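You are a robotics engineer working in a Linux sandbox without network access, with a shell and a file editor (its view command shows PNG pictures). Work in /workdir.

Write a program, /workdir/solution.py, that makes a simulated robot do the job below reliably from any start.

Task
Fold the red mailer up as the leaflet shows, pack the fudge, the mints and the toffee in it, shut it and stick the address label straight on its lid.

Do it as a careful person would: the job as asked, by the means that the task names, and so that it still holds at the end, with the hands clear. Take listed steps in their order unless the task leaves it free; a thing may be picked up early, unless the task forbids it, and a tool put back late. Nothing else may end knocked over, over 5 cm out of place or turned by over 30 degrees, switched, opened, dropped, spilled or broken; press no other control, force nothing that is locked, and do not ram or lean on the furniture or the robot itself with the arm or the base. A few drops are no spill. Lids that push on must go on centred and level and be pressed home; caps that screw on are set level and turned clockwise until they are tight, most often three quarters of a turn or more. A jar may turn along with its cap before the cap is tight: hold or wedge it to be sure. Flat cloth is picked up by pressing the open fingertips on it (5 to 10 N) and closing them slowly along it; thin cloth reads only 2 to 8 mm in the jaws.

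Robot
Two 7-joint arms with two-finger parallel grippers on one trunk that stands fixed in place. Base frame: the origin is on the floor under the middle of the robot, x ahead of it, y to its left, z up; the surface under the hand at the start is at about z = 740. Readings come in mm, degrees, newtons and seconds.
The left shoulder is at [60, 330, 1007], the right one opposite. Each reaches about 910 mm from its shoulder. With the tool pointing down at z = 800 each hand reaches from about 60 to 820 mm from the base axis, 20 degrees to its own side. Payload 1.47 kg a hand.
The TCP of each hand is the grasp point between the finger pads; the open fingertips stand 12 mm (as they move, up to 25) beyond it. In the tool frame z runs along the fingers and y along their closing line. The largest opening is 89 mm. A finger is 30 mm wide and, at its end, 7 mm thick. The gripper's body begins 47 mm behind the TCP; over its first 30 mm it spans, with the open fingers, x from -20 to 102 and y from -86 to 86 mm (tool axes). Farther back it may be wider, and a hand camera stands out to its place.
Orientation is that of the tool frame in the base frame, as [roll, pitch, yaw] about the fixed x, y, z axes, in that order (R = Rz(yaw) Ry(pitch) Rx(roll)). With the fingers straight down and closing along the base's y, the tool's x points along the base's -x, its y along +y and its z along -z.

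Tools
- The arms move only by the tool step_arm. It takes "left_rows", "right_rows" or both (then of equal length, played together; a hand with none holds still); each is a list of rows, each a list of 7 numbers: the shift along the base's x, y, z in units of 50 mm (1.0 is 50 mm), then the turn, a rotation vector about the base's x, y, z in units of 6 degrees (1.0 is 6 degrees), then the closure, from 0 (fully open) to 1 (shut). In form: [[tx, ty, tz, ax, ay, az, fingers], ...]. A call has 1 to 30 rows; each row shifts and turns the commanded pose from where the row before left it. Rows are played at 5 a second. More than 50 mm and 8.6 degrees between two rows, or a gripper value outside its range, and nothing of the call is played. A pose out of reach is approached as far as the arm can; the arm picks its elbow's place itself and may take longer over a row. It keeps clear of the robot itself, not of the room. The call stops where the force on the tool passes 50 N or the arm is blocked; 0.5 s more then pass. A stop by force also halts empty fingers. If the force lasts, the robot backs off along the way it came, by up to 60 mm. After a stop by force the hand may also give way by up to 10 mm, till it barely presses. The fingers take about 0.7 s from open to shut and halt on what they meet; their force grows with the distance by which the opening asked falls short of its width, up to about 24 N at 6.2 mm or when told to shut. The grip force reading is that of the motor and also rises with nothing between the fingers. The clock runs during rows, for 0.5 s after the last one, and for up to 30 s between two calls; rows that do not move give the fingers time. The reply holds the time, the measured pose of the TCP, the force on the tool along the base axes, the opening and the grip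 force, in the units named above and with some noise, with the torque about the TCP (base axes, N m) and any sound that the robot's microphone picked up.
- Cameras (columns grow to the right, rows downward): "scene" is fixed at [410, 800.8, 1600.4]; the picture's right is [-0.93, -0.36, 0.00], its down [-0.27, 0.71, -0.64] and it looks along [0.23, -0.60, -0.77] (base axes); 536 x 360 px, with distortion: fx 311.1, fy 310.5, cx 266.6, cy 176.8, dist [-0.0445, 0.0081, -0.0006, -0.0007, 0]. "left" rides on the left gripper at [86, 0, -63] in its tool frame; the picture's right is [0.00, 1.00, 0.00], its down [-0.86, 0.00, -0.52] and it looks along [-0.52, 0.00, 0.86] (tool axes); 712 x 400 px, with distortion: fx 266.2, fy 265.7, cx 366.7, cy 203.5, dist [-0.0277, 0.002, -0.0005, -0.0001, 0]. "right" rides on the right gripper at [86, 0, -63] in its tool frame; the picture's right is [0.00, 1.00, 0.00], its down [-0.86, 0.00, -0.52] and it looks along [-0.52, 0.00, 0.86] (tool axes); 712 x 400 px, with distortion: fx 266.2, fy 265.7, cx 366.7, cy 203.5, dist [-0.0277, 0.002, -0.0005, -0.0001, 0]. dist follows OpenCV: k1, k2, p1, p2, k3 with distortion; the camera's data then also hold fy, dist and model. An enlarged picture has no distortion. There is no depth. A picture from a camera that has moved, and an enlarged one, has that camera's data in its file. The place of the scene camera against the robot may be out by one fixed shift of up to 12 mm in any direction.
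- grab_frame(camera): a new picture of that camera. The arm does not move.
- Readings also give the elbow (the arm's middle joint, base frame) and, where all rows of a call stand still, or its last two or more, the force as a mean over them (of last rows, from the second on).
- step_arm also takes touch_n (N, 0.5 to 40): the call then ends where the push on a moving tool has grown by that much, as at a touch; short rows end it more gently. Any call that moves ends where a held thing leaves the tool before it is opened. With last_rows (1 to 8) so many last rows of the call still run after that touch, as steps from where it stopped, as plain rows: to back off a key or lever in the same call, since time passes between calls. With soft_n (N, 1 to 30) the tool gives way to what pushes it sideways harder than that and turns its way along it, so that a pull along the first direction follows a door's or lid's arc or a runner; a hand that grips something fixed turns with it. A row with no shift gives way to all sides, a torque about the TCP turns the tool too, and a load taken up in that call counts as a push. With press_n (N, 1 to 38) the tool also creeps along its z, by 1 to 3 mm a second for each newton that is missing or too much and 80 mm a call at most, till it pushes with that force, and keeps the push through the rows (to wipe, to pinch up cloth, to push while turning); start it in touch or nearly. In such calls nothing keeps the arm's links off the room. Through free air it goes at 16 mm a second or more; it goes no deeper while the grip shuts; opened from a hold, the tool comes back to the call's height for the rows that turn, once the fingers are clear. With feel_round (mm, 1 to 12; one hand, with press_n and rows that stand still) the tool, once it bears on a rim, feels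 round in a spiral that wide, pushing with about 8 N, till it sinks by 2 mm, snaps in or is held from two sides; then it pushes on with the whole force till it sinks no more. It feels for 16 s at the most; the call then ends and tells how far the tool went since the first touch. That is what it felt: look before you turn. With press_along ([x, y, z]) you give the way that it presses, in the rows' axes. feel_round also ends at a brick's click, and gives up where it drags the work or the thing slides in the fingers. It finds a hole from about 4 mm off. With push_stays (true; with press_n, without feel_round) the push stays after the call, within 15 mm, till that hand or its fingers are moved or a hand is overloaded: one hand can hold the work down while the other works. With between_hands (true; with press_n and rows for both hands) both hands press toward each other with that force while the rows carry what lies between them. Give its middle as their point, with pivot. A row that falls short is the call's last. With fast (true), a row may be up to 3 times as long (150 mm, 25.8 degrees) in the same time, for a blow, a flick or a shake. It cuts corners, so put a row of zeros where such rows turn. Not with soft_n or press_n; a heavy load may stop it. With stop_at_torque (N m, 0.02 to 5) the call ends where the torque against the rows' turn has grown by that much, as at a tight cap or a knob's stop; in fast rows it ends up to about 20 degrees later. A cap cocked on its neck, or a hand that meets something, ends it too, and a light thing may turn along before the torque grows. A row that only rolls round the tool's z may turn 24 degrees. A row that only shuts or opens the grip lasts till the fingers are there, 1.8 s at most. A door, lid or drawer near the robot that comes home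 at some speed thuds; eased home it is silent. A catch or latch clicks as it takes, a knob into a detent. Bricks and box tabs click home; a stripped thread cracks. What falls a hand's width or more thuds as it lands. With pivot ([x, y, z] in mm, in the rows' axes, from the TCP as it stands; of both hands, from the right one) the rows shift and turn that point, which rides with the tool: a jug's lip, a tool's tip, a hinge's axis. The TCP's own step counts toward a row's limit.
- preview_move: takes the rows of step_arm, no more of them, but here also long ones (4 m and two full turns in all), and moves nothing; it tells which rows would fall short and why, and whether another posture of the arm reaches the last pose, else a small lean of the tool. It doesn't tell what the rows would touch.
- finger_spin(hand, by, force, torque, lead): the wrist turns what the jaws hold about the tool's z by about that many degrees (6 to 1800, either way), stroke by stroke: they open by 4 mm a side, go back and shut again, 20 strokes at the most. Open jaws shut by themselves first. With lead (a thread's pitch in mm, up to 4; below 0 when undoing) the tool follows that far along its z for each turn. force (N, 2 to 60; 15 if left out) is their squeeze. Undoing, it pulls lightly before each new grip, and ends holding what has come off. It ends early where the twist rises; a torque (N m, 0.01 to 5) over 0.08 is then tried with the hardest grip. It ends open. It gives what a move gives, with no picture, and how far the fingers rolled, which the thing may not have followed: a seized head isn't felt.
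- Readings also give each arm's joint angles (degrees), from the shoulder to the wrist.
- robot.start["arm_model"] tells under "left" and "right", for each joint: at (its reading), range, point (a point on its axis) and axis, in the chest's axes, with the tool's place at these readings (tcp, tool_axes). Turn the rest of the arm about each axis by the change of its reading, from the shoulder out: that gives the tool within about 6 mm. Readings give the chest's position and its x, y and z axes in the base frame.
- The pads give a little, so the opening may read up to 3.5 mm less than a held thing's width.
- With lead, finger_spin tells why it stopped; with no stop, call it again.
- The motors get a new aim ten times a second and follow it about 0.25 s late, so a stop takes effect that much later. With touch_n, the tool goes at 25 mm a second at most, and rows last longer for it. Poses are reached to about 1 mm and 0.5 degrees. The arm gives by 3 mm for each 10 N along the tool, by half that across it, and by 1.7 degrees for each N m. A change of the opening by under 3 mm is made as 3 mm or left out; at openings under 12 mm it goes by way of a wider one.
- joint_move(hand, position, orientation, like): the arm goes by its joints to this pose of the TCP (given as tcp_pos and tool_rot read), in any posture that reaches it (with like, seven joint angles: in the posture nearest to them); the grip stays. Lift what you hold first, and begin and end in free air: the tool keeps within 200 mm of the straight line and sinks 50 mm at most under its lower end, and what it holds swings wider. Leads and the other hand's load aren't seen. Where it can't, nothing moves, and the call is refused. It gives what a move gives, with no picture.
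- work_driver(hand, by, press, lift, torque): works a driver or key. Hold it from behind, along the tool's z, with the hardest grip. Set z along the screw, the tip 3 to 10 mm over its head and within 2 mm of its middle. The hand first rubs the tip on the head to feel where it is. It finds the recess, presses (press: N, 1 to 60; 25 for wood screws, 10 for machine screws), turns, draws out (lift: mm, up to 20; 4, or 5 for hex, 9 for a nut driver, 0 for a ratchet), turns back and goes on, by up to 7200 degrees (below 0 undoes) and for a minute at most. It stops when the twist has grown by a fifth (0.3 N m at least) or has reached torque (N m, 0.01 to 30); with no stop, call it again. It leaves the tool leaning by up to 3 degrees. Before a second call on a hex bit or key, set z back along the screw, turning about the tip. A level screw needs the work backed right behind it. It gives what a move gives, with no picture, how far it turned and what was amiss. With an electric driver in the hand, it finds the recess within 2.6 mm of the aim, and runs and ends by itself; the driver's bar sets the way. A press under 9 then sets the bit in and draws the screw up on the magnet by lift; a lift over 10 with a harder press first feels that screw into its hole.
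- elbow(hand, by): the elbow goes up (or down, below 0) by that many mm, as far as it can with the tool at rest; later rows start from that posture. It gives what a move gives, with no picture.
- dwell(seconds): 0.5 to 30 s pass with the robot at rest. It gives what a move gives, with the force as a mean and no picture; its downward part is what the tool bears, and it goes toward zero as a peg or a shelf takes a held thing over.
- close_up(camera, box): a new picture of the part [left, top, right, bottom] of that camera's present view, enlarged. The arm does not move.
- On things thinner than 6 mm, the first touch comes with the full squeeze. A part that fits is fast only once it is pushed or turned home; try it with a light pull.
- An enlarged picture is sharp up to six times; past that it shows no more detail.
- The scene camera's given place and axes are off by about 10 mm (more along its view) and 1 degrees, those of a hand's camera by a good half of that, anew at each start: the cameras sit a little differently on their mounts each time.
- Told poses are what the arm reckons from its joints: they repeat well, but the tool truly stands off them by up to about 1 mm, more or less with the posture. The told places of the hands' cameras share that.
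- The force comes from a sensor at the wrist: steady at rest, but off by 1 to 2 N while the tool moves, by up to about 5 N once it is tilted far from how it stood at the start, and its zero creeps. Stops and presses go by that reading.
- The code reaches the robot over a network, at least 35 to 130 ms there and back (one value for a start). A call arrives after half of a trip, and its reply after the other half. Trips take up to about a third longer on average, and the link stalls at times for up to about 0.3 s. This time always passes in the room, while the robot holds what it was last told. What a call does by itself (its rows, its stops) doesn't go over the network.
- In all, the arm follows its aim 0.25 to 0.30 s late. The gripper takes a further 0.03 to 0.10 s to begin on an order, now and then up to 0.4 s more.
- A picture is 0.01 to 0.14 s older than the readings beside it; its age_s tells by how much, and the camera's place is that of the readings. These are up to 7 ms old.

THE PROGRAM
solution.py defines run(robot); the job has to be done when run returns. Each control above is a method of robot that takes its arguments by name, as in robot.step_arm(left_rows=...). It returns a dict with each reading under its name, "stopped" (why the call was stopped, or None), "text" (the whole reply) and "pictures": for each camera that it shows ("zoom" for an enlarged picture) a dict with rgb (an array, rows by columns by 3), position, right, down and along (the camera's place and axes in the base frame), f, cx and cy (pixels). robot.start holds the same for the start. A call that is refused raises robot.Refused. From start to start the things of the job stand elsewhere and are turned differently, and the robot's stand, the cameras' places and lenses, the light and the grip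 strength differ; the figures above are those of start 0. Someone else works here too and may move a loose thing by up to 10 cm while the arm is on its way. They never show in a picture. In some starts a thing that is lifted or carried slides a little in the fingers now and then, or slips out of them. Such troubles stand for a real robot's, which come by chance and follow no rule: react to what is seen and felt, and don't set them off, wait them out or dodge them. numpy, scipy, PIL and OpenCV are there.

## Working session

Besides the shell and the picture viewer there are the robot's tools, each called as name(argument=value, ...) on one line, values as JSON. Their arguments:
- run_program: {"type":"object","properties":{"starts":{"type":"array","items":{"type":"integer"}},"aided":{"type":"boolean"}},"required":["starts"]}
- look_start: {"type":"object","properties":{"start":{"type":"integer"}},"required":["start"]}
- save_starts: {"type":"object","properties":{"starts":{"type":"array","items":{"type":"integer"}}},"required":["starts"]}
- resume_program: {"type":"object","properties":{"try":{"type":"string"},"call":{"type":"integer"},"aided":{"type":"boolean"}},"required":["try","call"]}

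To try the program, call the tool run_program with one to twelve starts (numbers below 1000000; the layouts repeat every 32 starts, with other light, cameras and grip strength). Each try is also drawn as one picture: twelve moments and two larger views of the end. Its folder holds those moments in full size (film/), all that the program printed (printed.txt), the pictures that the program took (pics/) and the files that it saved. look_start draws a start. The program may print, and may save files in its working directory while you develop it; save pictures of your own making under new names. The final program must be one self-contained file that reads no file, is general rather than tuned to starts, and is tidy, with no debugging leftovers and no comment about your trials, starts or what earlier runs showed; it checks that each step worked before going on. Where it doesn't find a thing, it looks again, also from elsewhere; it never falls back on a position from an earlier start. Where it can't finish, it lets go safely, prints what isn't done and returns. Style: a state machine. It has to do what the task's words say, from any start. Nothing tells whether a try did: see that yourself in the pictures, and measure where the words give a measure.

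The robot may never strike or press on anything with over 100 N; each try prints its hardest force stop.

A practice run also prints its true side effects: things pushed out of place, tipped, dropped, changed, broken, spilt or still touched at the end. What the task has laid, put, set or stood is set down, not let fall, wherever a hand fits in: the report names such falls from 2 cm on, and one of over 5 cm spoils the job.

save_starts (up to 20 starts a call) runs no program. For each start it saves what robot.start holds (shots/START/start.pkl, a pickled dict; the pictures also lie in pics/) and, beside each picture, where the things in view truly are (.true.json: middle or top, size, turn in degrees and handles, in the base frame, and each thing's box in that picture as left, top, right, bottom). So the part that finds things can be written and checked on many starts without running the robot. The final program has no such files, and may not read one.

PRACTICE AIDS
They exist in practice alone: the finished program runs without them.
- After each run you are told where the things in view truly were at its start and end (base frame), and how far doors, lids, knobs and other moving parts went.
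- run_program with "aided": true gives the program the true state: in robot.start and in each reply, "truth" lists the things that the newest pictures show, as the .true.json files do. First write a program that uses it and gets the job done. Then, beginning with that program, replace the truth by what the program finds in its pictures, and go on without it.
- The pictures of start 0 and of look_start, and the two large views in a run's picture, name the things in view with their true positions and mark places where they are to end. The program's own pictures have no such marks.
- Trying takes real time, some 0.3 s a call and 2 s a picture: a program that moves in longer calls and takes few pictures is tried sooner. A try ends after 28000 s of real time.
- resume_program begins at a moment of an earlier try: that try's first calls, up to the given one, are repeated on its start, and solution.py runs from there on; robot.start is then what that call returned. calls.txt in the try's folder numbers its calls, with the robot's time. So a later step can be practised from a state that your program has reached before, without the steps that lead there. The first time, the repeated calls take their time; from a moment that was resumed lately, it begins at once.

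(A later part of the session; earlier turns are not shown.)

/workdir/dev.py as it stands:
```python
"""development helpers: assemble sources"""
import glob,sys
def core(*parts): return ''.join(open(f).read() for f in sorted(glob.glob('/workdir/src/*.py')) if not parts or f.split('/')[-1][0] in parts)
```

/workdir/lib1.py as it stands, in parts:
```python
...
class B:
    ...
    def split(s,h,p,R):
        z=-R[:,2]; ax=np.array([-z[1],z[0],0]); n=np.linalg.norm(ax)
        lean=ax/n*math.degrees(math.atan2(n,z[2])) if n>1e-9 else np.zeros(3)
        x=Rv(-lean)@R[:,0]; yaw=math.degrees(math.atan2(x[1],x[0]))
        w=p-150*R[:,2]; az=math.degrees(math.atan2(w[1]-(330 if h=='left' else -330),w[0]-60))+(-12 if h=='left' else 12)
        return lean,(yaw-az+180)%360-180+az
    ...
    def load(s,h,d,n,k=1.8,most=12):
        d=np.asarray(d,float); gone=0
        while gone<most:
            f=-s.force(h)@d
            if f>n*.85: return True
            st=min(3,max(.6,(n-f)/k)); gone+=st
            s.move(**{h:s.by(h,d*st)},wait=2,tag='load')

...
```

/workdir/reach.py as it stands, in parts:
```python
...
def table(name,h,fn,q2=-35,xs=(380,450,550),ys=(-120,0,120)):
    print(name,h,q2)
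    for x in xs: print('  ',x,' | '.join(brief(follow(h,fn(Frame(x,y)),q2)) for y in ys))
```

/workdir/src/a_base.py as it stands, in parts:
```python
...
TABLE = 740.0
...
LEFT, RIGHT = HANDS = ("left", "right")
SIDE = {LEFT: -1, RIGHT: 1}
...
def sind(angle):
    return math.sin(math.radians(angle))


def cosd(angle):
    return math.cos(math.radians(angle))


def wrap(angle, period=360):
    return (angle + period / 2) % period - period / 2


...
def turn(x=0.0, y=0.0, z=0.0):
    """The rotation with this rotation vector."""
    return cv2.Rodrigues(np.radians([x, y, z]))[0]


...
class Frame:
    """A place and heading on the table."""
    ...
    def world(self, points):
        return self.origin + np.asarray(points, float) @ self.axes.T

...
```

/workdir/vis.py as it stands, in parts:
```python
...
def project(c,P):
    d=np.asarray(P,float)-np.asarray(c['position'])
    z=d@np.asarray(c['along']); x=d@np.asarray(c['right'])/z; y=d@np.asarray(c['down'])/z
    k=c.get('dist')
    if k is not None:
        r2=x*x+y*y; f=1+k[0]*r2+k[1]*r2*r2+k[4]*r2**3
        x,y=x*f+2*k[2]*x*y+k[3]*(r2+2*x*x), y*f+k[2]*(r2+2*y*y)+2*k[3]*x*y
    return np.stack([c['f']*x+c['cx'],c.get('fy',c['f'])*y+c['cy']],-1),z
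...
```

View /workdir/pics/m.png

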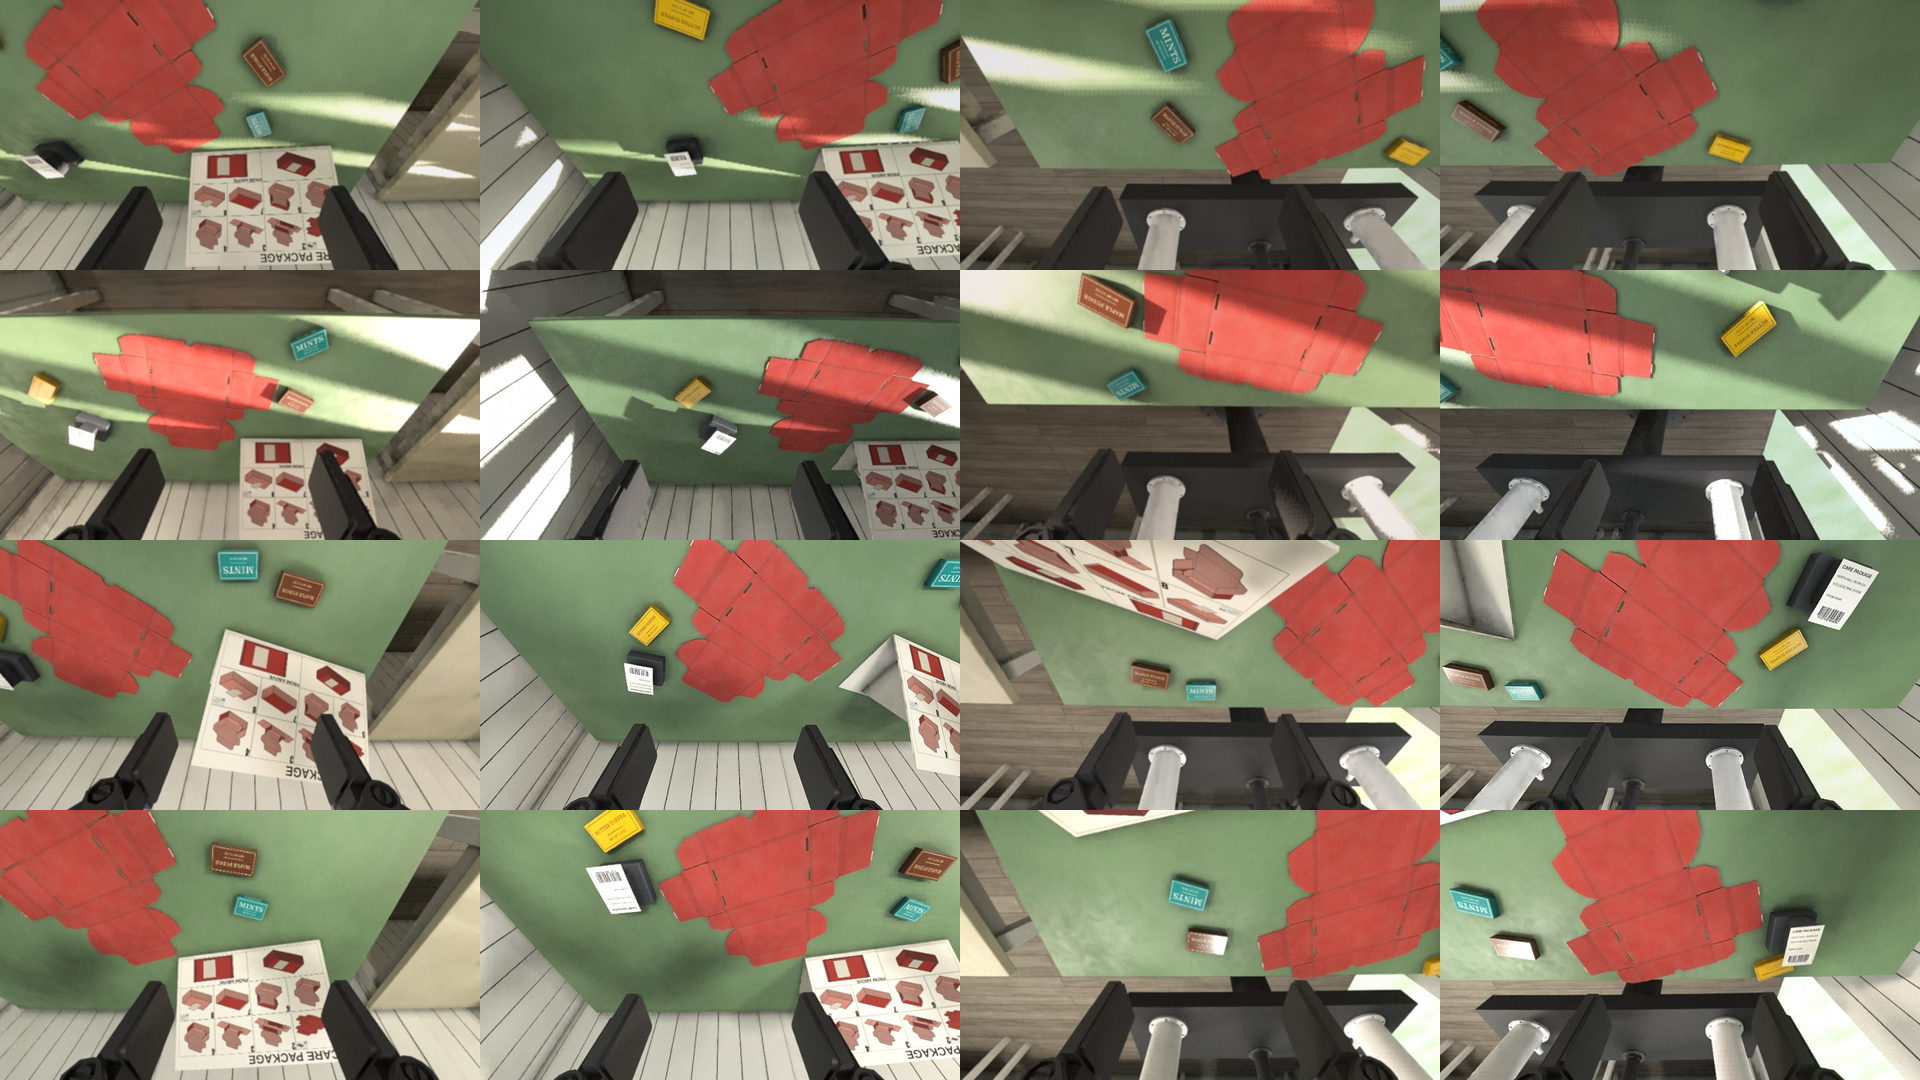

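```bash
cd /workdir && cat > data.py <<'E'
import json,glob,numpy as np
from PIL import Image
def pic(path):
    c=json.load(open(path.replace('.png','.json'))); c['rgb']=np.array(Image.open(path).convert('RGB'))
    for k in ('position','right','down','along','dist'):
        if k in c: c[k]=np.array(c[k],float)
    return c
def truth(s):
    T={}
    for f in glob.glob(f'/workdir/shots/{s%32}/pics/*.true.json'):
        for t in json.load(open(f))['things']: T[t['name']]=t
    return T
def survey(s,run=51):
    fs=[f for f in sorted(glob.glob(f'/workdir/runs/{run:03d}_start{s}/pics/*.png')) if 'scene' not in f]
    return [(f.split('_')[-1][:-4],pic(f)) for f in fs]
STARTS=[4,8,10,28,2,14,1,13,29,3,16,7]
E
sed -n 1,30p geo.py | cut -c1-250
python3 - <<'E'
import numpy as np,cv2,data,vis
from collections import defaultdict
S=defaultdict(list)
for s in range(32):
    T=data.truth(s)
    ps=[(h,data.pic(f'shots/{s}/pics/000_{h}.png')) for h in ('left','right')]+(data.survey(s)[2:8] if s in data.STARTS else [])
    for h,c in ps:
        hsv=cv2.cvtColor(c['rgb'].astype('f4')/255,cv2.COLOR_RGB2HSV)
        for n in ('red mailer','fudge','mints','toffee','address label','table'):
            t=T.get('red mailer' if n=='table' else n)
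            if not t: continue
            a=np.radians(t['yaw']); g=np.mgrid[-.3:.3:9j,-.3:.3:9j].reshape(2,-1).T*t['size'][:2]
            if n=='table': g=g*.2+[200,150]
            P=np.c_[t['centre'][0]+g@[np.cos(a),-np.sin(a)],t['centre'][1]+g@[np.sin(a),np.cos(a)],np.full(len(g),t['foot_top_z'][1])]
            q,z=vis.project(c,P)
            if z.min()<0 or q.min()<3 or q[:,0].max()>708 or q[:,1].max()>260: continue
            v=hsv[q[:,1].astype(int),q[:,0].astype(int)]; v[:,0]=(v[:,0]+90)%360-90
            S[n].append(np.median(v,0))
np.set_printoptions(precision=2,suppress=True,linewidth=200)
for n,v in S.items(): print(n,len(v)); print(np.percentile(v,[0,2,10,50,90,98,100],axis=0).T)
print([ (s,[k for k in ('mailer leaflet','label stand') if k in data.truth(s)]) for s in range(0)])
print(sum('mailer leaflet' in data.truth(s) for s in range(32)))
print(sorted({(round(data.pic(f'shots/{s}/pics/000_left.png')['f']),data.pic(f'shots/{s}/pics/000_left.png')['rgb'].shape) for s in range(32)}))
E
```

```text
"""offline clearance model: gripper (boxes) against the mailer's panels (point clouds), in the box frame"""
import numpy as np, math, cv2
from scipy.spatial.transform import Rotation as Rot
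def Rv(v): return Rot.from_rotvec(np.radians(np.asarray(v,float))).as_matrix()
def ext(gap): return 55*math.sqrt(1-((gap-18)/110)**2)-30.55
def tool(cam,lu=0,lv=0): return Rv([-lv,lu,0])@Rv([0,0,cam])@np.diag([1.,-1,-1])
def fill(poly,st=3):
    poly=np.array(poly,'f4'); lo,hi=poly.min(0),poly.max(0)
    g=np.stack(np.meshgrid(np.arange(lo[0],hi[0],st*1.5),np.arange(lo[1],hi[1],st*1.5)),-1).reshape(-1,2)
    g=[p for p in g if cv2.pointPolygonTest(poly,(float(p[0]),float(p[1])),False)>=0]
    for a,b in zip(poly,np.roll(poly,-1,0)): g+=list(np.linspace(a,b,int(np.linalg.norm(b-a)/2)+2))
    return np.array(g)
SH={ # (along hinge, away from hinge)
 'base':[(-103.2,-59),(103.2,-59),(103.2,59),(-103.2,59)],
 'wall':[(-99.8,0),(99.8,0),(99.8,58),(-99.8,58)],
 'ear':[(3,0),(56,0),(56,40),(44,54),(3,54)],
 'lid':[(-91.5,0),(91.5,0),(91.5,114.3),(-91.5,114.3)],
 'wing':[(3,0),(106,0),(101,30),(89,48),(49,48)],
 'flap':[(-86,0),(86,0),(84,35),(68,51.4),(-68,51.4),(-84,35)],
 'outer':[(-60,0),(60,0),(60,58),(-60,58)],'top':[(-57,0),(57,0),(57,6.8),(-57,6.8)],
 'inner':[(-55,0),(55,0),(52,57),(38,57),(38,60),(-38,60),(-38,57),(-52,57)]}
PT={k:fill(v) for k,v in SH.items()}
def cs(a): return math.cos(math.radians(a)),math.sin(math.radians(a))
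def frames(A):
    """name -> (shape, origin, along, away)"""
    g=lambda k:A.get(k,0); U,V,Z=np.eye(3); out={'base':('base',1.4*Z,U,V)}
    def fold(d,n,a): c,s=cs(a); return c*d+s*n,c*n-s*d
    for nm,sg in (('front',-1),('back',1)):
        o=np.array([0,sg*59,1.4]); d,n=fold(sg*V,Z,g(nm)); out[nm]=('wall',o,U,d)
        for sn,s in (('L',-1),('R',1)):
red mailer 104
[[3.   3.34 3.73 4.85 5.9  6.98 7.94]
 [0.55 0.58 0.61 0.64 0.67 0.68 0.68]
 [0.51 0.57 0.63 0.78 0.89 0.99 1.  ]]
fudge 75
[[-3.   12.35 19.68 21.95 24.84 32.23 37.5 ]
 [ 0.    0.03  0.26  0.55  0.64  0.65  0.67]
 [ 0.3   0.34  0.41  0.49  0.82  0.97  1.  ]]
mints 73
[[ 60.   136.7  166.99 171.15 176.67 179.67 187.16]
 [  0.     0.07   0.28   0.45   0.56   0.61   0.68]
 [  0.33   0.44   0.5    0.61   0.73   0.94   1.  ]]
toffee 73
[[34.29 41.69 42.49 44.41 49.09 51.99 53.75]
 [ 0.04  0.38  0.53  0.77  0.86  0.89  0.9 ]
 [ 0.62  0.68  0.77  0.89  1.    1.    1.  ]]
table 77
[[ 31.43  33.97  54.37  97.06 106.6  119.16 133.33]
 [  0.05   0.13   0.22   0.27   0.31   0.72   0.8 ]
 [  0.2    0.26   0.39   0.53   0.69   0.93   1.  ]]
address label 42
[[  0.     0.    30.    46.15  66.   166.3  195.  ]
 [  0.     0.     0.01   0.06   0.11   0.13   0.13]
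 [  0.51   0.61   0.73   0.9    1.     1.     1.  ]]
[]
1
[(266, (400, 712, 3))]
```

```bash
cd /workdir && sed -n 30,45p geo.py | cut -c1-250; cat > src/c_model.py <<'E'
# ------------------------------------------------------------------ shapes of the things

CARD = 2.7
SWEETS = {"fudge": (90, 50, 19), "mints": (75, 48, 18), "toffee": (90, 48, 19)}
LABEL, LABEL_HEIGHT = (64, 92), 70.0

Face = namedtuple("Face", "rim skin")


def outline(corners, mirrored=True):
    """Points a few mm apart round a polygon; of a mirrored one only a half is given."""
    corners = np.array(corners + ([(-a, b) for a, b in corners[::-1]] if mirrored else []), float)
    return np.vstack([np.linspace(a, b, max(1, int(np.linalg.norm(b - a) / 6)), endpoint=False)
                      for a, b in zip(corners, np.roll(corners, -1, 0))])


# Each panel's outline is given along its crease and away from it.
OUTLINES = {
    "base": outline([(103.2, -59), (103.2, 59)]),
    "front": outline([(99.8, 0), (99.8, 58)]),
    "back": outline([(99.8, 0), (99.8, 58.3)]),
    "lid": outline([(91.5, 0), (91.5, 114.3)]),
    "flap": outline([(86, 0), (84, 35), (68, 51.4)]),
    "ear": outline([(3, 0), (56, 0), (56, 40), (44, 54), (3, 54)], False),
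    "wing": outline([(3, 0), (106, 0), (101, 30), (89, 48), (49, 48)], False),
    "outer": outline([(60, 0), (60, 58)]),
    "top": outline([(57, 0), (57, 6.8)]),
    "inner": outline([(55, 0), (52, 57)]),
}
CREASES = ["front", "back", "lid", "flap"] + [f"{hand} {part}" for hand in HANDS for part in (
    "front ear", "back ear", "wing", "outer", "top", "inner")]


def frame_of(state):
    return Frame(state["x"], state["y"], state["yaw"])


def mailer_faces(state):
    """The mailer's panels, for its place and the angles of its creases."""
    frame, faces = frame_of(state), []
    length, depth, up = frame.axes.T

    def panel(crease, kind, origin, along, away, normal):
        c, s = cosd(state.get(crease, 0)), sind(state.get(crease, 0))
        away, normal = c * away + s * normal, c * normal - s * away
        faces.append(Face(origin + OUTLINES[kind] @ [along, away], normal * CARD / 2))
        return origin, away, normal

    middle = frame.origin + up * CARD / 2
    panel("base", "base", middle, length, depth, up)
    front = panel("front", "front", middle - 59 * depth, length, -depth, up)
    back = panel("back", "back", middle + 59 * depth, length, depth, up)
    lid = panel("lid", "lid", back[0] + 58.3 * back[1], length, *back[1:])
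    panel("flap", "flap", lid[0] + 114.3 * lid[1], length, *lid[1:])
    for hand in HANDS:
        out = SIDE[hand] * length
        for part, kind, (origin, away, normal), half in (
                ("front ear", "ear", front, 99.8), ("back ear", "ear", back, 99.8), ("wing", "wing", lid, 91.5)):
            panel(f"{hand} {part}", kind, origin + half * out, away, out, normal)
        link = middle, out, up
        for kind, width in (("outer", 103.2), ("top", 58), ("inner", 6.8)):
            link = panel(f"{hand} {kind}", kind, link[0] + width * link[1], depth, *link[1:])
    return faces


def block_faces(state, size):
    """The faces of a block that stands on the table."""
    frame = frame_of(state)
    low = np.array([(-1, -1, 0), (1, -1, 0), (1, 1, 0), (-1, 1, 0)]) * size / 2
    high = low + [0, 0, size[2]]
    sides = [[low[k - 1], low[k], high[k], high[k - 1]] for k in range(4)]
    return [Face(frame.world(rim), np.zeros(3)) for rim in [high] + sides]


def label_faces(state):
    rim = outline([(LABEL[0] / 2, -LABEL[1] / 2), (LABEL[0] / 2, LABEL[1] / 2)])
    return [Face(frame_of(state).world(np.c_[rim, np.full(len(rim), state["z"])]), np.zeros(3))]


E
cat > src/d_sight.py <<'E'
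# ------------------------------------------------------------------ sight

# Ranges of hue, saturation and value.
COLOURS = {
    "red": ((-15, 13), (0.38, 1), (0.15, 1)),
    "fudge": ((14, 33), (0.3, 1), (0.15, 0.97)),
    "toffee": ((35, 58), (0.5, 1), (0.35, 1)),
    "mints": ((152, 200), (0.22, 1), (0.2, 1)),
    "table": ((66, 140), (0.11, 0.55), (0.1, 1)),
    "white": ((-90, 270), (0, 0.17), (0.45, 1)),
    "dark": ((-90, 270), (0, 0.4), (0, 0.33)),
    "sunlit": ((56, 140), (0, 0.55), (0.9, 1)),
}
REDNESS, WHITENESS = (1, -1, 0), (0, 0, 1)


class View:
    """A picture of a hand's camera. `mount` corrects the camera's told place (mm) and axes (degrees)."""

    def __init__(self, picture, mount):
        self.picture, self.mount = picture, mount
        self.rgb = np.asarray(picture["rgb"], np.float32)
        self.hsv = cv2.cvtColor(cv2.GaussianBlur(self.rgb, (3, 3), 0.6) / 255, cv2.COLOR_RGB2HSV)
        self.hsv[..., 0] = (self.hsv[..., 0] + 90) % 360 - 90
        self.told = np.array([picture[axis] for axis in ("right", "down", "along")], float).T

    def position(self):
        return np.asarray(self.picture["position"], float) + self.told @ self.mount[:3]

    def project(self, points):
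        picture = self.picture
        rays = (points - self.position()) @ (self.told @ turn(*self.mount[3:]))
        x, y = np.clip(np.moveaxis(rays[..., :2] / np.maximum(rays[..., 2:], 1), -1, 0), -2.2, 2.2)
        k1, k2, p1, p2, k3 = picture.get("dist", np.zeros(5))
        r2 = x * x + y * y
        scale = 1 + r2 * (k1 + r2 * (k2 + r2 * k3))
        return np.stack([picture["cx"] + picture["f"] * (x * scale + 2 * p1 * x * y + p2 * (r2 + 2 * x * x)),
                         picture["cy"] + picture.get("fy", picture["f"])
                         * (y * scale + p1 * (r2 + 2 * y * y) + 2 * p2 * x * y)], -1)

    def mask(self, colour):
        low, high = np.array(COLOURS[colour], float).T
        return cv2.inRange(self.hsv, low, high * 1.001).astype(np.float32) / 255

    def rims(self, faces):
        """The rim of each face in the picture, on the side of the card that the camera sees."""
        position = self.position()
        rims = [face.rim + face.skin * np.sign(face.skin @ (position - face.rim[0])) for face in faces]
        return np.split(self.project(np.vstack(rims)), np.cumsum([len(rim) for rim in rims])[:-1])

    def silhouette(self, rims):
        image = np.zeros(self.rgb.shape[:2], np.uint8)
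        for rim in rims:
            cv2.fillPoly(image, [np.int32(rim * 16)], 1, shift=4)
        return image

    def edges(self, faces, colour, tint, reach):
        """Points of the shape's silhouette, their outward normals and the picture's edge next to each."""
        rims = self.rims(faces)
        inside, pixels = self.silhouette(rims).astype(np.float32), np.vstack(rims)
        tangents = np.vstack([np.roll(rim, -1, 0) - np.roll(rim, 1, 0) for rim in rims])
        normals = tangents[:, ::-1] * [1, -1] / np.maximum(np.linalg.norm(tangents, axis=1), 1e-6)[:, None]
        sides = sample(inside, pixels[:, None] + normals[:, None] * np.array([-3, -1.5, 1.5, 3])[:, None], np.nan)
        outward = sides @ [1, 1, -1, -1]
        chosen = np.flatnonzero(np.abs(outward) > 1.6)
        if not len(chosen):
            return chosen, normals[:0], pixels[:0], np.zeros(0, bool)
        pixels, normals = pixels[chosen], normals[chosen] * np.sign(outward[chosen])[:, None]
        steps = np.arange(-reach - 2, reach + 2.1, 0.5)
        lines = pixels[:, None] + normals[:, None] * steps[:, None]
        level = sample(self.rgb @ np.float32(tint), lines, np.nan)
        within = sample(self.mask(colour), lines)
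        drop = np.nan_to_num(level[:, 2:-6] + level[:, 3:-5] - level[:, 5:-3] - level[:, 6:-2])
        steps = steps[4:-4]
        best = (drop * (within[:, :-8] - within[:, 8:] > 0.5) / (1 + (steps / reach) ** 2)).argmax(1)
        near = np.maximum(drop, 0) ** 2 * (np.abs(steps - steps[best, None]) < 1.1)
        found = (drop[np.arange(len(best)), best] > 25) & (best > 0) & (best < len(steps) - 1)
        return chosen, normals, pixels + normals * (near @ steps / (near.sum(1) + 1e-9))[:, None], found


def sample(image, pixels, beyond=0.0):
    return cv2.remap(image, pixels.astype(np.float32), None, cv2.INTER_LINEAR, borderValue=beyond)


def fit_edges(views, faces_of, state, spreads, colour="red", tint=REDNESS, reaches=(10, 6, 4, 3, 3)):
    """Adjust the named values of a state, each known to about its spread, till the shape's silhouette lies on
    the edges in the views. Also tells how much of the silhouette was met, and how well each value is known."""
    names, spread = list(spreads), np.array(list(spreads.values()), float)
    start = np.array([state[name] for name in names], float)
    values = start.copy()

    def misses(trial):
        faces = faces_of({**state, **dict(zip(names, trial))})
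        return np.concatenate([((np.vstack(view.rims(faces))[chosen] - edge) * normals).sum(1)[found]
                               for view, (chosen, normals, edge, found) in zip(views, edges)])

    for reach in reaches:
        edges = [view.edges(faces_of({**state, **dict(zip(names, values))}), colour, tint, reach) for view in views]
        miss = misses(values)
        slopes = np.array([misses(values + 0.05 * unit) - miss for unit in np.eye(len(names))]).T / 0.05
        change = np.zeros(len(names))
        for _ in range(5):
            weighted = slopes.T / (1 + ((miss + slopes @ change) / (0.25 * reach)) ** 2)
            normal = weighted @ slopes + np.diag(4 / spread ** 2)
            change = -np.linalg.solve(normal, weighted @ miss + 4 * (values - start) / spread ** 2)
        values += change
    met = np.sum(np.abs(misses(values)) < 1.5) / max(30, sum(len(edge[0]) for edge in edges))
    doubt = dict(zip(names, 2 * np.sqrt(np.diag(np.linalg.inv(normal)))))
    return {**state, **dict(zip(names, values))}, met, doubt


class Match:
    """Tells how well a shape covers what has its colour in some views while it leaves the table free."""

    def __init__(self, views, faces_of, colour, against=("table",)):
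        self.views, self.faces_of = views, faces_of
        self.weights = [1.15 * view.mask(colour) - 0.15 - 0.85 * sum(view.mask(other) for other in against)
                        for view in views]

    def __call__(self, state):
        faces = self.faces_of(state)
        return sum(cv2.sumElems(cv2.multiply(weight, view.silhouette(view.rims(faces)), dtype=cv2.CV_32F))[0]
                   for view, weight in zip(self.views, self.weights))

    def share(self, state):
        """The score for each pixel of the shape that is in view, 1 at best."""
        faces = self.faces_of(state)
        return self(state) / max(150, sum(int(view.silhouette(view.rims(faces)).sum()) for view in self.views))

    def climb(self, state, steps, halvings=3):
        """Step the named values up and down, ever more finely, as long as the score grows."""
        best = self(state)
        for scale in 0.5 ** np.arange(halvings + 1):
            for _ in range(12):
                before = best
                for name, step in steps.items():
                    for trial in ({**state, name: state[name] + sign * step * scale} for sign in (1, -1)):
                        score = self(trial)
                        if score > best:
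                            state, best = trial, score
                            break
                if best == before:
                    break
        return state


CELL = 4.0
GRID = np.stack(np.meshgrid(np.arange(180, 1080, CELL), np.arange(-720, 720, CELL), indexing="ij"), -1)


def from_above(views, colours, height=0.0):
    """For each view, a map of where it shows these colours at this height; NaN where it doesn't see."""
    points = np.dstack([GRID, np.full(GRID.shape[:2], TABLE + height)])
    return np.array([sample(sum(view.mask(colour) for colour in colours), view.project(points), np.nan)
                     for view in views])


def agreed(maps):
    """The share of the views of each cell that show the colour there."""
    return np.nansum(maps, 0) / np.maximum(1, np.isfinite(maps).sum(0))


def blobs(mask):
    """The points of each patch of a map, the largest first."""
    count, labels = cv2.connectedComponents(cv2.morphologyEx(np.uint8(mask), cv2.MORPH_OPEN, np.ones((2, 2))))
    return sorted((GRID[labels == k] for k in range(1, count)), key=len, reverse=True)


def find_blank(views):
    """The flat mailer, from the largest red patch on the table."""
    patches = blobs(agreed(from_above(views, ["red"], CARD)) > 0.45)
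    if not patches or len(patches[0]) * CELL ** 2 < 50000:
        return None
    match, flat = Match(views, mailer_faces, "red"), dict.fromkeys(CREASES, 0.0)

    def turned(yaw):
        x, y, _ = Frame(*patches[0].mean(0), yaw).world([0, -62, 0])
        return {**flat, "x": x, "y": y, "yaw": yaw}

    return match.climb(max(map(turned, range(-180, 180, 10)), key=match), {"x": 12, "y": 12, "yaw": 4}, 2)


def calibrate(views, mounts, blank):
    """Find how the cameras truly sit on the hands, from views of the flat mailer from several sides."""
    names = [(hand, k) for hand in HANDS for k in range(6)]

    def faces_of(state):
        for hand, k in names:
            mounts[hand][k] = state[hand, k]
        return mailer_faces(state)

    state = {**blank, **{(hand, k): mounts[hand][k] for hand, k in names}}
    spreads = {"x": 20, "y": 20, "yaw": 5, **{(hand, k): 8 if k < 3 else 1 for hand, k in names}}
    state, met, _ = fit_edges(views, faces_of, state, spreads, reaches=(16, 12, 8, 5, 3, 3, 2))
    faces_of(state)
    return {name: state[name] for name in blank}, met


E
cat > t.py <<'E'
import dev,data,time,pickle
exec(dev.core('a','c','d'))
np.set_printoptions(precision=2,suppress=True,linewidth=200)
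out={}
for s in data.STARTS:
    mounts={h:np.zeros(6) for h in HANDS}; ps=data.survey(s)
    views=[View(p,mounts[h]) for h,p in ps[2:8]]
    t0=time.time(); b=find_blank(views); t1=time.time(); b2,met=calibrate(views,mounts,b); T=data.truth(s)['red mailer']
    print(s,np.array([b['x'],b['y'],b['yaw']])-[*T['centre'][:2],T['yaw']],np.array([b2['x'],b2['y'],b2['yaw']])-[*T['centre'][:2],T['yaw']],round(met,2),mounts[LEFT],mounts[RIGHT],f'{t1-t0:.1f} {time.time()-t1:.1f}')
    out[s]=b2,mounts
pickle.dump(out,open('cal.pkl','wb'))
E
python3 t.py
```

```text
        for sn,s in (('L',-1),('R',1)):
            out[sn+nm]=('ear',o+s*99.8*U,d,fold(s*U,n,g(sn+nm))[0])
    o=o+58.3*d; d,n=fold(d,n,g('lid')); out['lid']=('lid',o,U,d)
    out['flap']=('flap',o+114.3*d,U,fold(d,n,g('flap'))[0])
    for sn,s in (('L',-1),('R',1)):
        out[sn+'wing']=('wing',o+s*91.5*U,d,fold(s*U,n,g(sn+'wing'))[0])
        p=np.array([s*103.2,0,1.4]); e,m=s*U,Z
        for k,l in (('outer',58),('top',6.8),('inner',57)):
            e,m=fold(e,m,g(sn+k)); out[sn+k]=(k,p,V,e); p=p+l*e
    return out
def panels(A): return {k:o+PT[s][:,:1]*a+PT[s][:,1:]*b for k,(s,o,a,b) in frames(A).items()}
def parts(gap):
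    """name, centre, axes, half sizes in the tool frame, origin at the fingertip middle"""
    e=ext(gap); I=np.eye(3); P=[]
    def box(n,x,y,z): P.append((n,np.array([sum(x),sum(y),sum(z)])/2-[0,0,e],I,np.abs([x[1]-x[0],y[1]-y[0],z[1]-z[0]])/2))
    def bar(n,a,b,w,h,ax):
4 [ 1.98 -2.25  0.  ] [ 1.32 -0.63 -0.47] 0.83 [ 3.57 -2.88 11.4  -0.2   0.28  0.14] [ 6.75  4.6  14.53 -0.64 -0.29  0.36] 0.7 0.2
8 [-1.33  1.3   1.  ] [-1.44  0.16  0.52] 0.87 [ 2.33 -4.11 -9.54  0.3   0.02  0.17] [-0.83 -8.81  4.67  0.02  0.12 -0.19] 0.7 0.2
10 [ 1.9  -4.34 -1.  ] [-0.76  0.05 -0.32] 0.87 [-1.36  2.1   9.7  -0.5  -0.22  0.03] [ 3.75  5.11 -8.09  0.23  0.08 -0.17] 0.7 0.2
28 [ 1.15 -0.   -1.  ] [-0.14  0.35 -0.55] 0.9 [ 7.4  -0.82  4.16 -0.29 -0.23 -0.19] [ 3.62 -3.94  0.63  0.24  0.16 -0.14] 0.7 0.2
2 [-0.1   0.81 -1.  ] [-0.59  0.5  -0.15] 0.84 [-0.97 -4.    1.08  0.55  0.83 -0.3 ] [-0.78 -2.11  2.22  0.41 -0.06 -0.43] 0.7 0.2
14 [-1.8  -0.87 -1.  ] [-0.56 -1.83 -0.62] 0.84 [-2.07  2.52  3.64  0.57 -0.47  0.28] [-4.08  3.82 -4.27 -0.16  0.5   0.11] 0.8 0.2
1 [ 0.12 -1.96  0.  ] [ 0.16 -2.23  0.36] 0.83 [-1.81  0.44 -7.15 -0.22  0.26 -0.71] [ 1.64 -3.23 -1.54 -0.14  0.29 -0.75] 0.8 0.2
13 [ 0.05 -1.57  1.  ] [-0.66 -1.35  0.13] 0.84 [ 0.31  4.33  2.59 -0.08  0.    0.3 ] [ 3.69  2.74 17.85  0.35 -0.14 -0.13] 0.7 0.2
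29 [-2.44 -2.3   0.  ] [-1.54 -0.17  0.09] 0.87 [ 1.89  3.79  2.57 -0.09 -0.47  0.28] [-5.46  2.87 -7.07 -0.09  0.01  0.02] 0.7 0.2
3 [-0.09  1.65  0.  ] [ 0.52 -1.01 -0.42] 0.9 [  5.37   1.14 -12.89  -0.26  -0.13   0.25] [-0.85 -1.1   4.93  0.49  0.42  0.46] 0.7 0.2
16 [-6.29 -0.24  0.  ] [-2.27 -0.04 -0.38] 0.86 [ 1.39  5.12  5.5  -0.01 -0.24  0.58] [ 2.63 -3.44  0.56 -0.31  0.2   0.74] 0.7 0.2
7 [-3.33  0.05  0.  ] [-3.16 -0.18 -0.22] 0.87 [-2.52 -0.75 -6.64  0.32 -0.35  0.12] [ -1.48  -3.36 -10.    -0.39  -0.1    0.61] 0.8 0.2
```

```bash
cd /workdir && cat > t.py <<'E'
import dev,data,time,pickle,sys
exec(dev.core('a','c','d'))
cal=pickle.load(open('cal.pkl','rb'))
S=3.4; u=np.arange(-5,240,1/S); v=np.arange(292,-125,-1/S); U,V=np.meshgrid(u,v)
acc=np.zeros(U.shape+(3,)); W=np.zeros(U.shape)
for s in data.STARTS:
    b,mounts=cal[s]; F=frame_of(b)
    for h,p in data.survey(s)[2:8]:
        view=View(p,mounts[h])
        for sg in (1,-1):
            P=F.world(np.dstack([sg*U,V,np.full(U.shape,CARD)])); px=view.project(P)
            im=cv2.remap(view.rgb,px.astype('f4'),None,cv2.INTER_CUBIC); ok=sample(np.ones(view.rgb.shape[:2],'f4'),px)>.99
            ok&=sample(cv2.dilate(view.mask('red')+view.mask('table'),np.ones((5,5))),px)>.9
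            w=ok*(300/np.linalg.norm(P-view.position(),axis=2))**8
            acc+=im*w[...,None]; W+=w
im=np.clip(acc/W[...,None],0,255).astype('u1').copy()
for f in mailer_faces(dict(x=0,y=0,yaw=0)):
    for p in f.rim: cv2.circle(im,(int(round((p[0]+5)*S)),int(round((292-p[1])*S))),1,(255,255,255),-1)
for a in range(0,240,20): cv2.putText(im,str(a),(int((a+5)*S)-10,12),0,.4,(255,255,0))
for a in range(-120,292,20): cv2.putText(im,str(a),(0,int((292-a)*S)+4),0,.4,(255,255,0))
cv2.imwrite('pics/m.png',im[...,::-1])
d=(acc[...,0]-acc[...,1])/W; m=np.uint8(cv2.GaussianBlur(d,(0,0),1)>50)
c=max(cv2.findContours(m,cv2.RETR_EXTERNAL,cv2.CHAIN_APPROX_NONE)[0],key=len)
q=cv2.approxPolyDP(c,1.8,True)[:,0]; print([(round(x/S-5,1),round(292-y/S,1)) for x,y in q.tolist()])
E
python3 t.py
```

```text
[(-5.0, 283.2), (-5.0, -107.4), (-0.9, -106.2), (5.0, -107.4), (8.5, -110.4), (10.9, -115.1), (14.1, -116.8), (97.9, -116.5), (103.2, -114.5), (126.8, -113.0), (131.5, -111.8), (150.9, -101.2), (154.7, -97.4), (155.0, -70.1), (154.4, -66.2), (152.4, -62.7), (153.2, -60.9), (160.3, -59.8), (163.5, -56.5), (165.6, -55.6), (218.2, -53.3), (221.8, -52.7), (223.5, -51.5), (224.4, -43.6), (225.9, -39.8), (225.9, -21.5), (224.1, -15.9), (223.8, 4.4), (224.1, 18.2), (225.6, 22.0), (225.6, 40.8), (224.1, 44.4), (223.5, 51.7), (221.8, 53.2), (218.5, 53.8), (166.8, 55.8), (163.8, 56.4), (160.6, 59.9), (152.4, 61.1), (151.5, 62.3), (154.7, 68.8), (154.7, 95.2), (153.8, 99.1), (130.0, 112.6), (103.8, 114.6), (94.7, 118.8), (95.3, 119.9), (107.6, 125.2), (117.9, 134.1), (126.8, 144.9), (137.9, 163.8), (140.0, 168.2), (140.6, 172.0), (140.3, 205.2), (139.4, 207.9), (136.8, 209.6), (96.2, 223.8), (93.5, 225.5), (91.5, 231.1), (87.6, 234.4), (87.1, 235.8), (87.1, 264.4), (85.6, 270.2), (82.6, 275.2),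 (79.7, 278.2), (74.1, 281.4), (65.9, 283.2)]
```

View /workdir/pics/m.png

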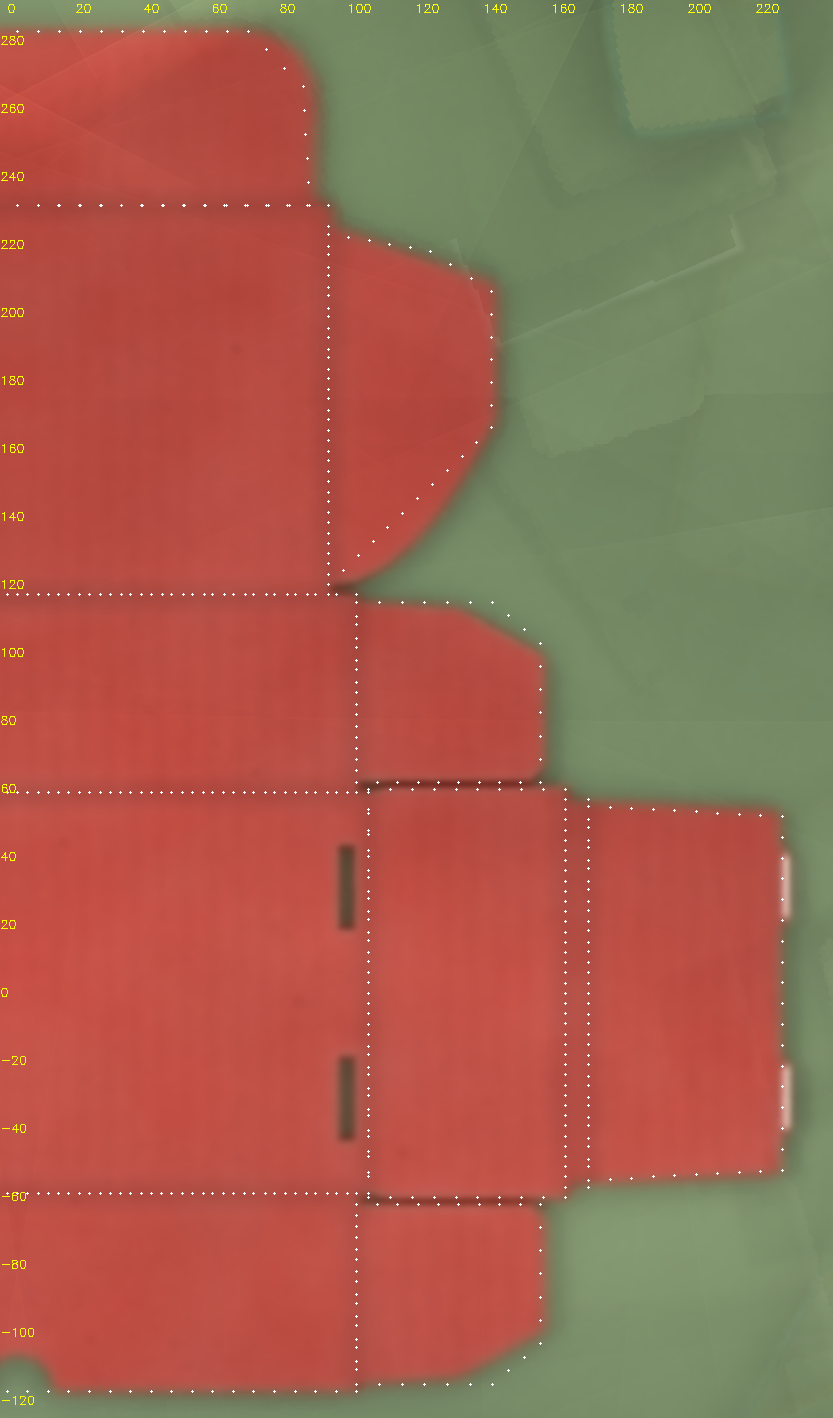

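```bash
cd /workdir && python3 - <<'E'
s=open('src/c_model.py').read()
a=s.index('    "front": outline'); b=s.index('}\nCREASES')
s=s[:a]+'''    "front": outline([(99.8, 0), (99.8, 57.8), (11.5, 57.8), (8, 51), (3, 47.8)]),
    "back": outline([(99.8, 0), (99.8, 58.3)]),
    "lid": outline([(91.5, 0), (91.5, 114.3)]),
    "flap": outline([(87, 0), (87, 33), (83, 43), (75, 49.5), (66, 51.5)]),
    "ear": outline([(3, 0), (56, 0), (53.5, 31), (40, 54.7), (3, 54.7)], False),
    "wing": outline([(1.5, 0), (8, 16), (17, 26.5), (27.5, 35.3), (52, 48.7), (91, 48.7), (108, 0)], False),
    "outer": outline([(60, 0), (60, 58)]),
    "top": outline([(56.5, 0), (56.5, 6.8)]),
    "inner": outline([(55.8, 0), (53, 56.3)]),
'''+s[b:]
open('src/c_model.py','w').write(s)
E
cat >> src/d_sight.py <<'E'
def find_table_edge(views):
    """The table's near edge as x = a + b y, from views that look back over it."""
    top = agreed(from_above(views, ["table", "sunlit", "red"])).clip(0, 1)
    columns = np.abs(GRID[0, :, 1]) < 330
    rise = np.maximum(0, top[3:] + top[2:-1] - top[1:-2] - top[:-3])[:100, columns]
    xs, ys = GRID[1:101, 0, 0] + CELL / 2, GRID[0, columns, 1]
    lines = np.stack(np.meshgrid(np.arange(xs[0], xs[-1]), np.arange(-0.15, 0.15, 0.004)), -1).reshape(-1, 2)
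    rows = (lines[:, :1] + lines[:, 1:] * ys - xs[0]) / CELL
    cells = np.dstack([np.broadcast_to(np.arange(len(ys)), rows.shape), rows])
    scores = sample(rise.astype(np.float32), cells).mean(1)
    return lines[scores.argmax()] if scores.max() > 0.4 else None


def on_table(edge):
    return (GRID[..., 0] > edge[0] + edge[1] * GRID[..., 1] + 5) & (np.abs(GRID[..., 1]) < 650)


def fit_sweet(views, name, guesses):
    """The best of the guesses at a sweet's place, refined; None if no sweet is to be seen there."""
    match = Match(views, lambda state: block_faces(state, SWEETS[name]), name)
    if not guesses:
        return None
    state = max(({**guess, "yaw": guess["yaw"] + yaw} for guess in guesses for yaw in range(0, 180, 20)), key=match)
    state = match.climb(state, {"x": 6, "y": 6, "yaw": 8})
    return state if match.share(state) > 0.2 else None


def find_sweet(views, name, where):
    """A sweet, from the patches of its colour in the given part of the table."""
    shown = agreed(from_above(views, [name], SWEETS[name][2] - 4))
    patches = [patch for patch in blobs((shown > 0.3) & where)[:3] if len(patch) * CELL ** 2 > 600]
    return fit_sweet(views, name, [dict(zip("xy", patch.mean(0)), yaw=0) for patch in patches])


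def fit_label(views, guess):
    """The label near the guess, with its v pointing away from the robot; None if it isn't there."""
    match = Match(views, label_faces, "white", against=("table", "dark"))
    match.weights = [cv2.morphologyEx(weight, cv2.MORPH_CLOSE, np.ones((5, 5))) for weight in match.weights]
    state = max(({**guess, "yaw": guess["yaw"] + yaw} for yaw in range(0, 180, 20)), key=match)
    state = match.climb(state, {"x": 8, "y": 8, "yaw": 8}, 2)
    state, met, _ = fit_edges(views, label_faces, state, {"x": 8, "y": 8, "yaw": 8, "z": 2}, "white", WHITENESS,
                              (5, 3, 3))
    state["yaw"] = wrap(state["yaw"] + 90, 180) - 90
    return state if met > 0.35 and match.share(state) > 0.5 else None


def find_label(views, where):
    """The label, which lies on a dark stand."""
    white = agreed(from_above(views, ["white"], LABEL_HEIGHT))
    dark = agreed(from_above(views, ["dark"], 20)) * where
    score = (cv2.blur(white, (15, 15)) - cv2.blur(white, (41, 41))) * np.minimum(0.15, cv2.blur(dark, (31, 31)))
    x, y = GRID.reshape(-1, 2)[(score * where).argmax()]
    return fit_label(views, {"x": x, "y": y, "z": LABEL_HEIGHT, "yaw": -90})


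def find_clutter(views):
    """A map of the places where no view shows the table itself or the mailer."""
    free = np.nan_to_num(from_above(views, ["table", "sunlit"])).max(0) > 0.5
    free |= agreed(from_above(views, ["red"], CARD)) > 0.7
    return cv2.morphologyEx(np.uint8(~free), cv2.MORPH_OPEN, np.ones((5, 5))) > 0


E
cat > t.py <<'E'
import dev,data,time,pickle
exec(dev.core('a','c','d'))
np.set_printoptions(precision=1,suppress=True,linewidth=200)
out={}; ims=[]
def err(b,T,per=360): return 'NONE' if b is None else np.array([b['x']-T['centre'][0],b['y']-T['centre'][1],wrap(b['yaw']-T['yaw'],per)])
for s in data.STARTS:
    mounts={h:np.zeros(6) for h in HANDS}; ps=data.survey(s); T=data.truth(s)
    views=[View(p,mounts[h]) for h,p in ps[2:8]]
    t0=time.time(); b=find_blank(views); b2,met=calibrate(views,mounts,b)
    views0=[View(p,mounts[h]) for h,p in ps[:2]]
    e=find_table_edge(views[4:]); w=on_table(e); cl=find_clutter(views+views0)
    sw={n:find_sweet(views,n,w) for n in SWEETS}; lab=find_label(views,w)
    print(s,err(b2,T['red mailer']),round(met,2),'edge',e*[1,57.3],*[err(sw[n],T[n],180) for n in SWEETS],'lab',err(lab,T['address label']),lab and round(lab['z'],1),f'{time.time()-t0:.1f}')
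    out[s]=b2,mounts
    rgb=np.nanmedian([[sample(np.ascontiguousarray(v.rgb[...,k]),v.project(np.dstack([GRID,np.full(GRID.shape[:2],TABLE)])),np.nan) for k in range(3)] for v in views],0).transpose(1,2,0)
    im=np.nan_to_num(rgb).astype('u1'); im[cl&w]=im[cl&w]//2+[0,0,127]; im[~w]//=2
    im=np.ascontiguousarray(im[::-1,::-1]); cv2.putText(im,str(s),(5,20),0,.6,(255,255,0)); ims.append(im)
pickle.dump(out,open('cal.pkl','wb'))
cv2.imwrite('pics/m.png',np.vstack([np.hstack(ims[i:i+4]) for i in (0,4,8)])[...,::-1])
E
python3 t.py 2>&1 | grep -v Warn | grep -v nanmedian
```

```text
4 [ 0.6 -0.8 -0.5] 1.0 edge [282.   -0.1] [-0.8 -0.5  1. ] [ 1.7  1.7 -1. ] [-0.3 -2.3  0. ] lab [ 0.9 -1.3 -0.7] 71.3 3.0
8 [-1.2 -0.   0.5] 0.99 edge [430.   -0.1] [-0.7  2.2  1. ] [0.9 3.9 2. ] [ 0.3 -0.6 -2. ] lab [-1.5  1.7 -0.1] 71.1 2.8
10 [-0.7  0.2 -0.3] 1.0 edge [330.    0.1] [ 0.6  0.4 -1. ] [ 1.9 -0.  -2. ] [-0.6 -0.4  1. ] lab [-0.9 -1.2  0. ] 70.1 3.3
28 [-0.1  0.4 -0.5] 1.0 edge [379.    0.1] [0.8 1.  1. ] [0.1 2.3 0. ] [-0.1 -2.4  0. ] lab [-0.3 -0.8  0.3] 70.1 3.0
2 [-0.4  0.4 -0.1] 1.0 edge [330.   -0.1] [-0.7  0.3 -1. ] [-1.4 -0.7 -1. ] [1.8 4.1 1. ] lab [ 0.2  2.8 -0.4] 69.9 3.0
14 [-0.7 -1.5 -0.5] 1.0 edge [330.    0.1] [ 1.2 -0.9  0. ] [ 2.3 -2.7  1. ] [-3.  -1.9 -1. ] lab [-2.9 -1.7  0. ] 70.2 3.4
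1 [ 0.2 -2.   0.3] 0.98 edge [282.   -0.1] [508.2 287.1 -65. ] [-0.9 -0.1  2. ] [ 0.7 -2.   1. ] lab [ 1.1 -1.2  0.3] 70.2 3.3
13 [-0.3 -1.2 -0.2] 1.0 edge [282.    0.1] [-0.   1.8 -1. ] [-0.1  0.2  0. ] [-1.  -0.9  0. ] lab [-1.4 -1.5 -0.4] 70.3 3.4
29 [-1.1 -0.4  0.2] 0.99 edge [430.    0.1] [0.4 2.7 0. ] [-0.1  1.2 -2. ] [-0.6 -1.2  0. ] lab [-2.7  0.5  0.3] 71.5 3.1
3 [ 0.3 -1.1 -0.5] 1.0 edge [431.    0.6] [ 3.6 -1.7  0. ] [ 1.6  0.3 -2. ] [-2.9 -1.5 -1. ] lab [-2.4 -0.4 -0.2] 70.0 3.2
16 [-1.9  0.2 -0.6] 1.0 edge [280.    0.6] [-0.2  0.1 -1. ] [-0.3  0.3  1. ] [-2.3  1.3  1. ] lab [-3.   1.7 -0.8] 71.1 3.2
7 [-3.  -0.6 -0.3] 0.99 edge [330.    0.1] [-1.8  1.7  1. ] [ 1.6 -0.7 -1. ] [-2.3 -2.6  1. ] lab [-1.9 -1.1  0.1] 70.9 3.5
```

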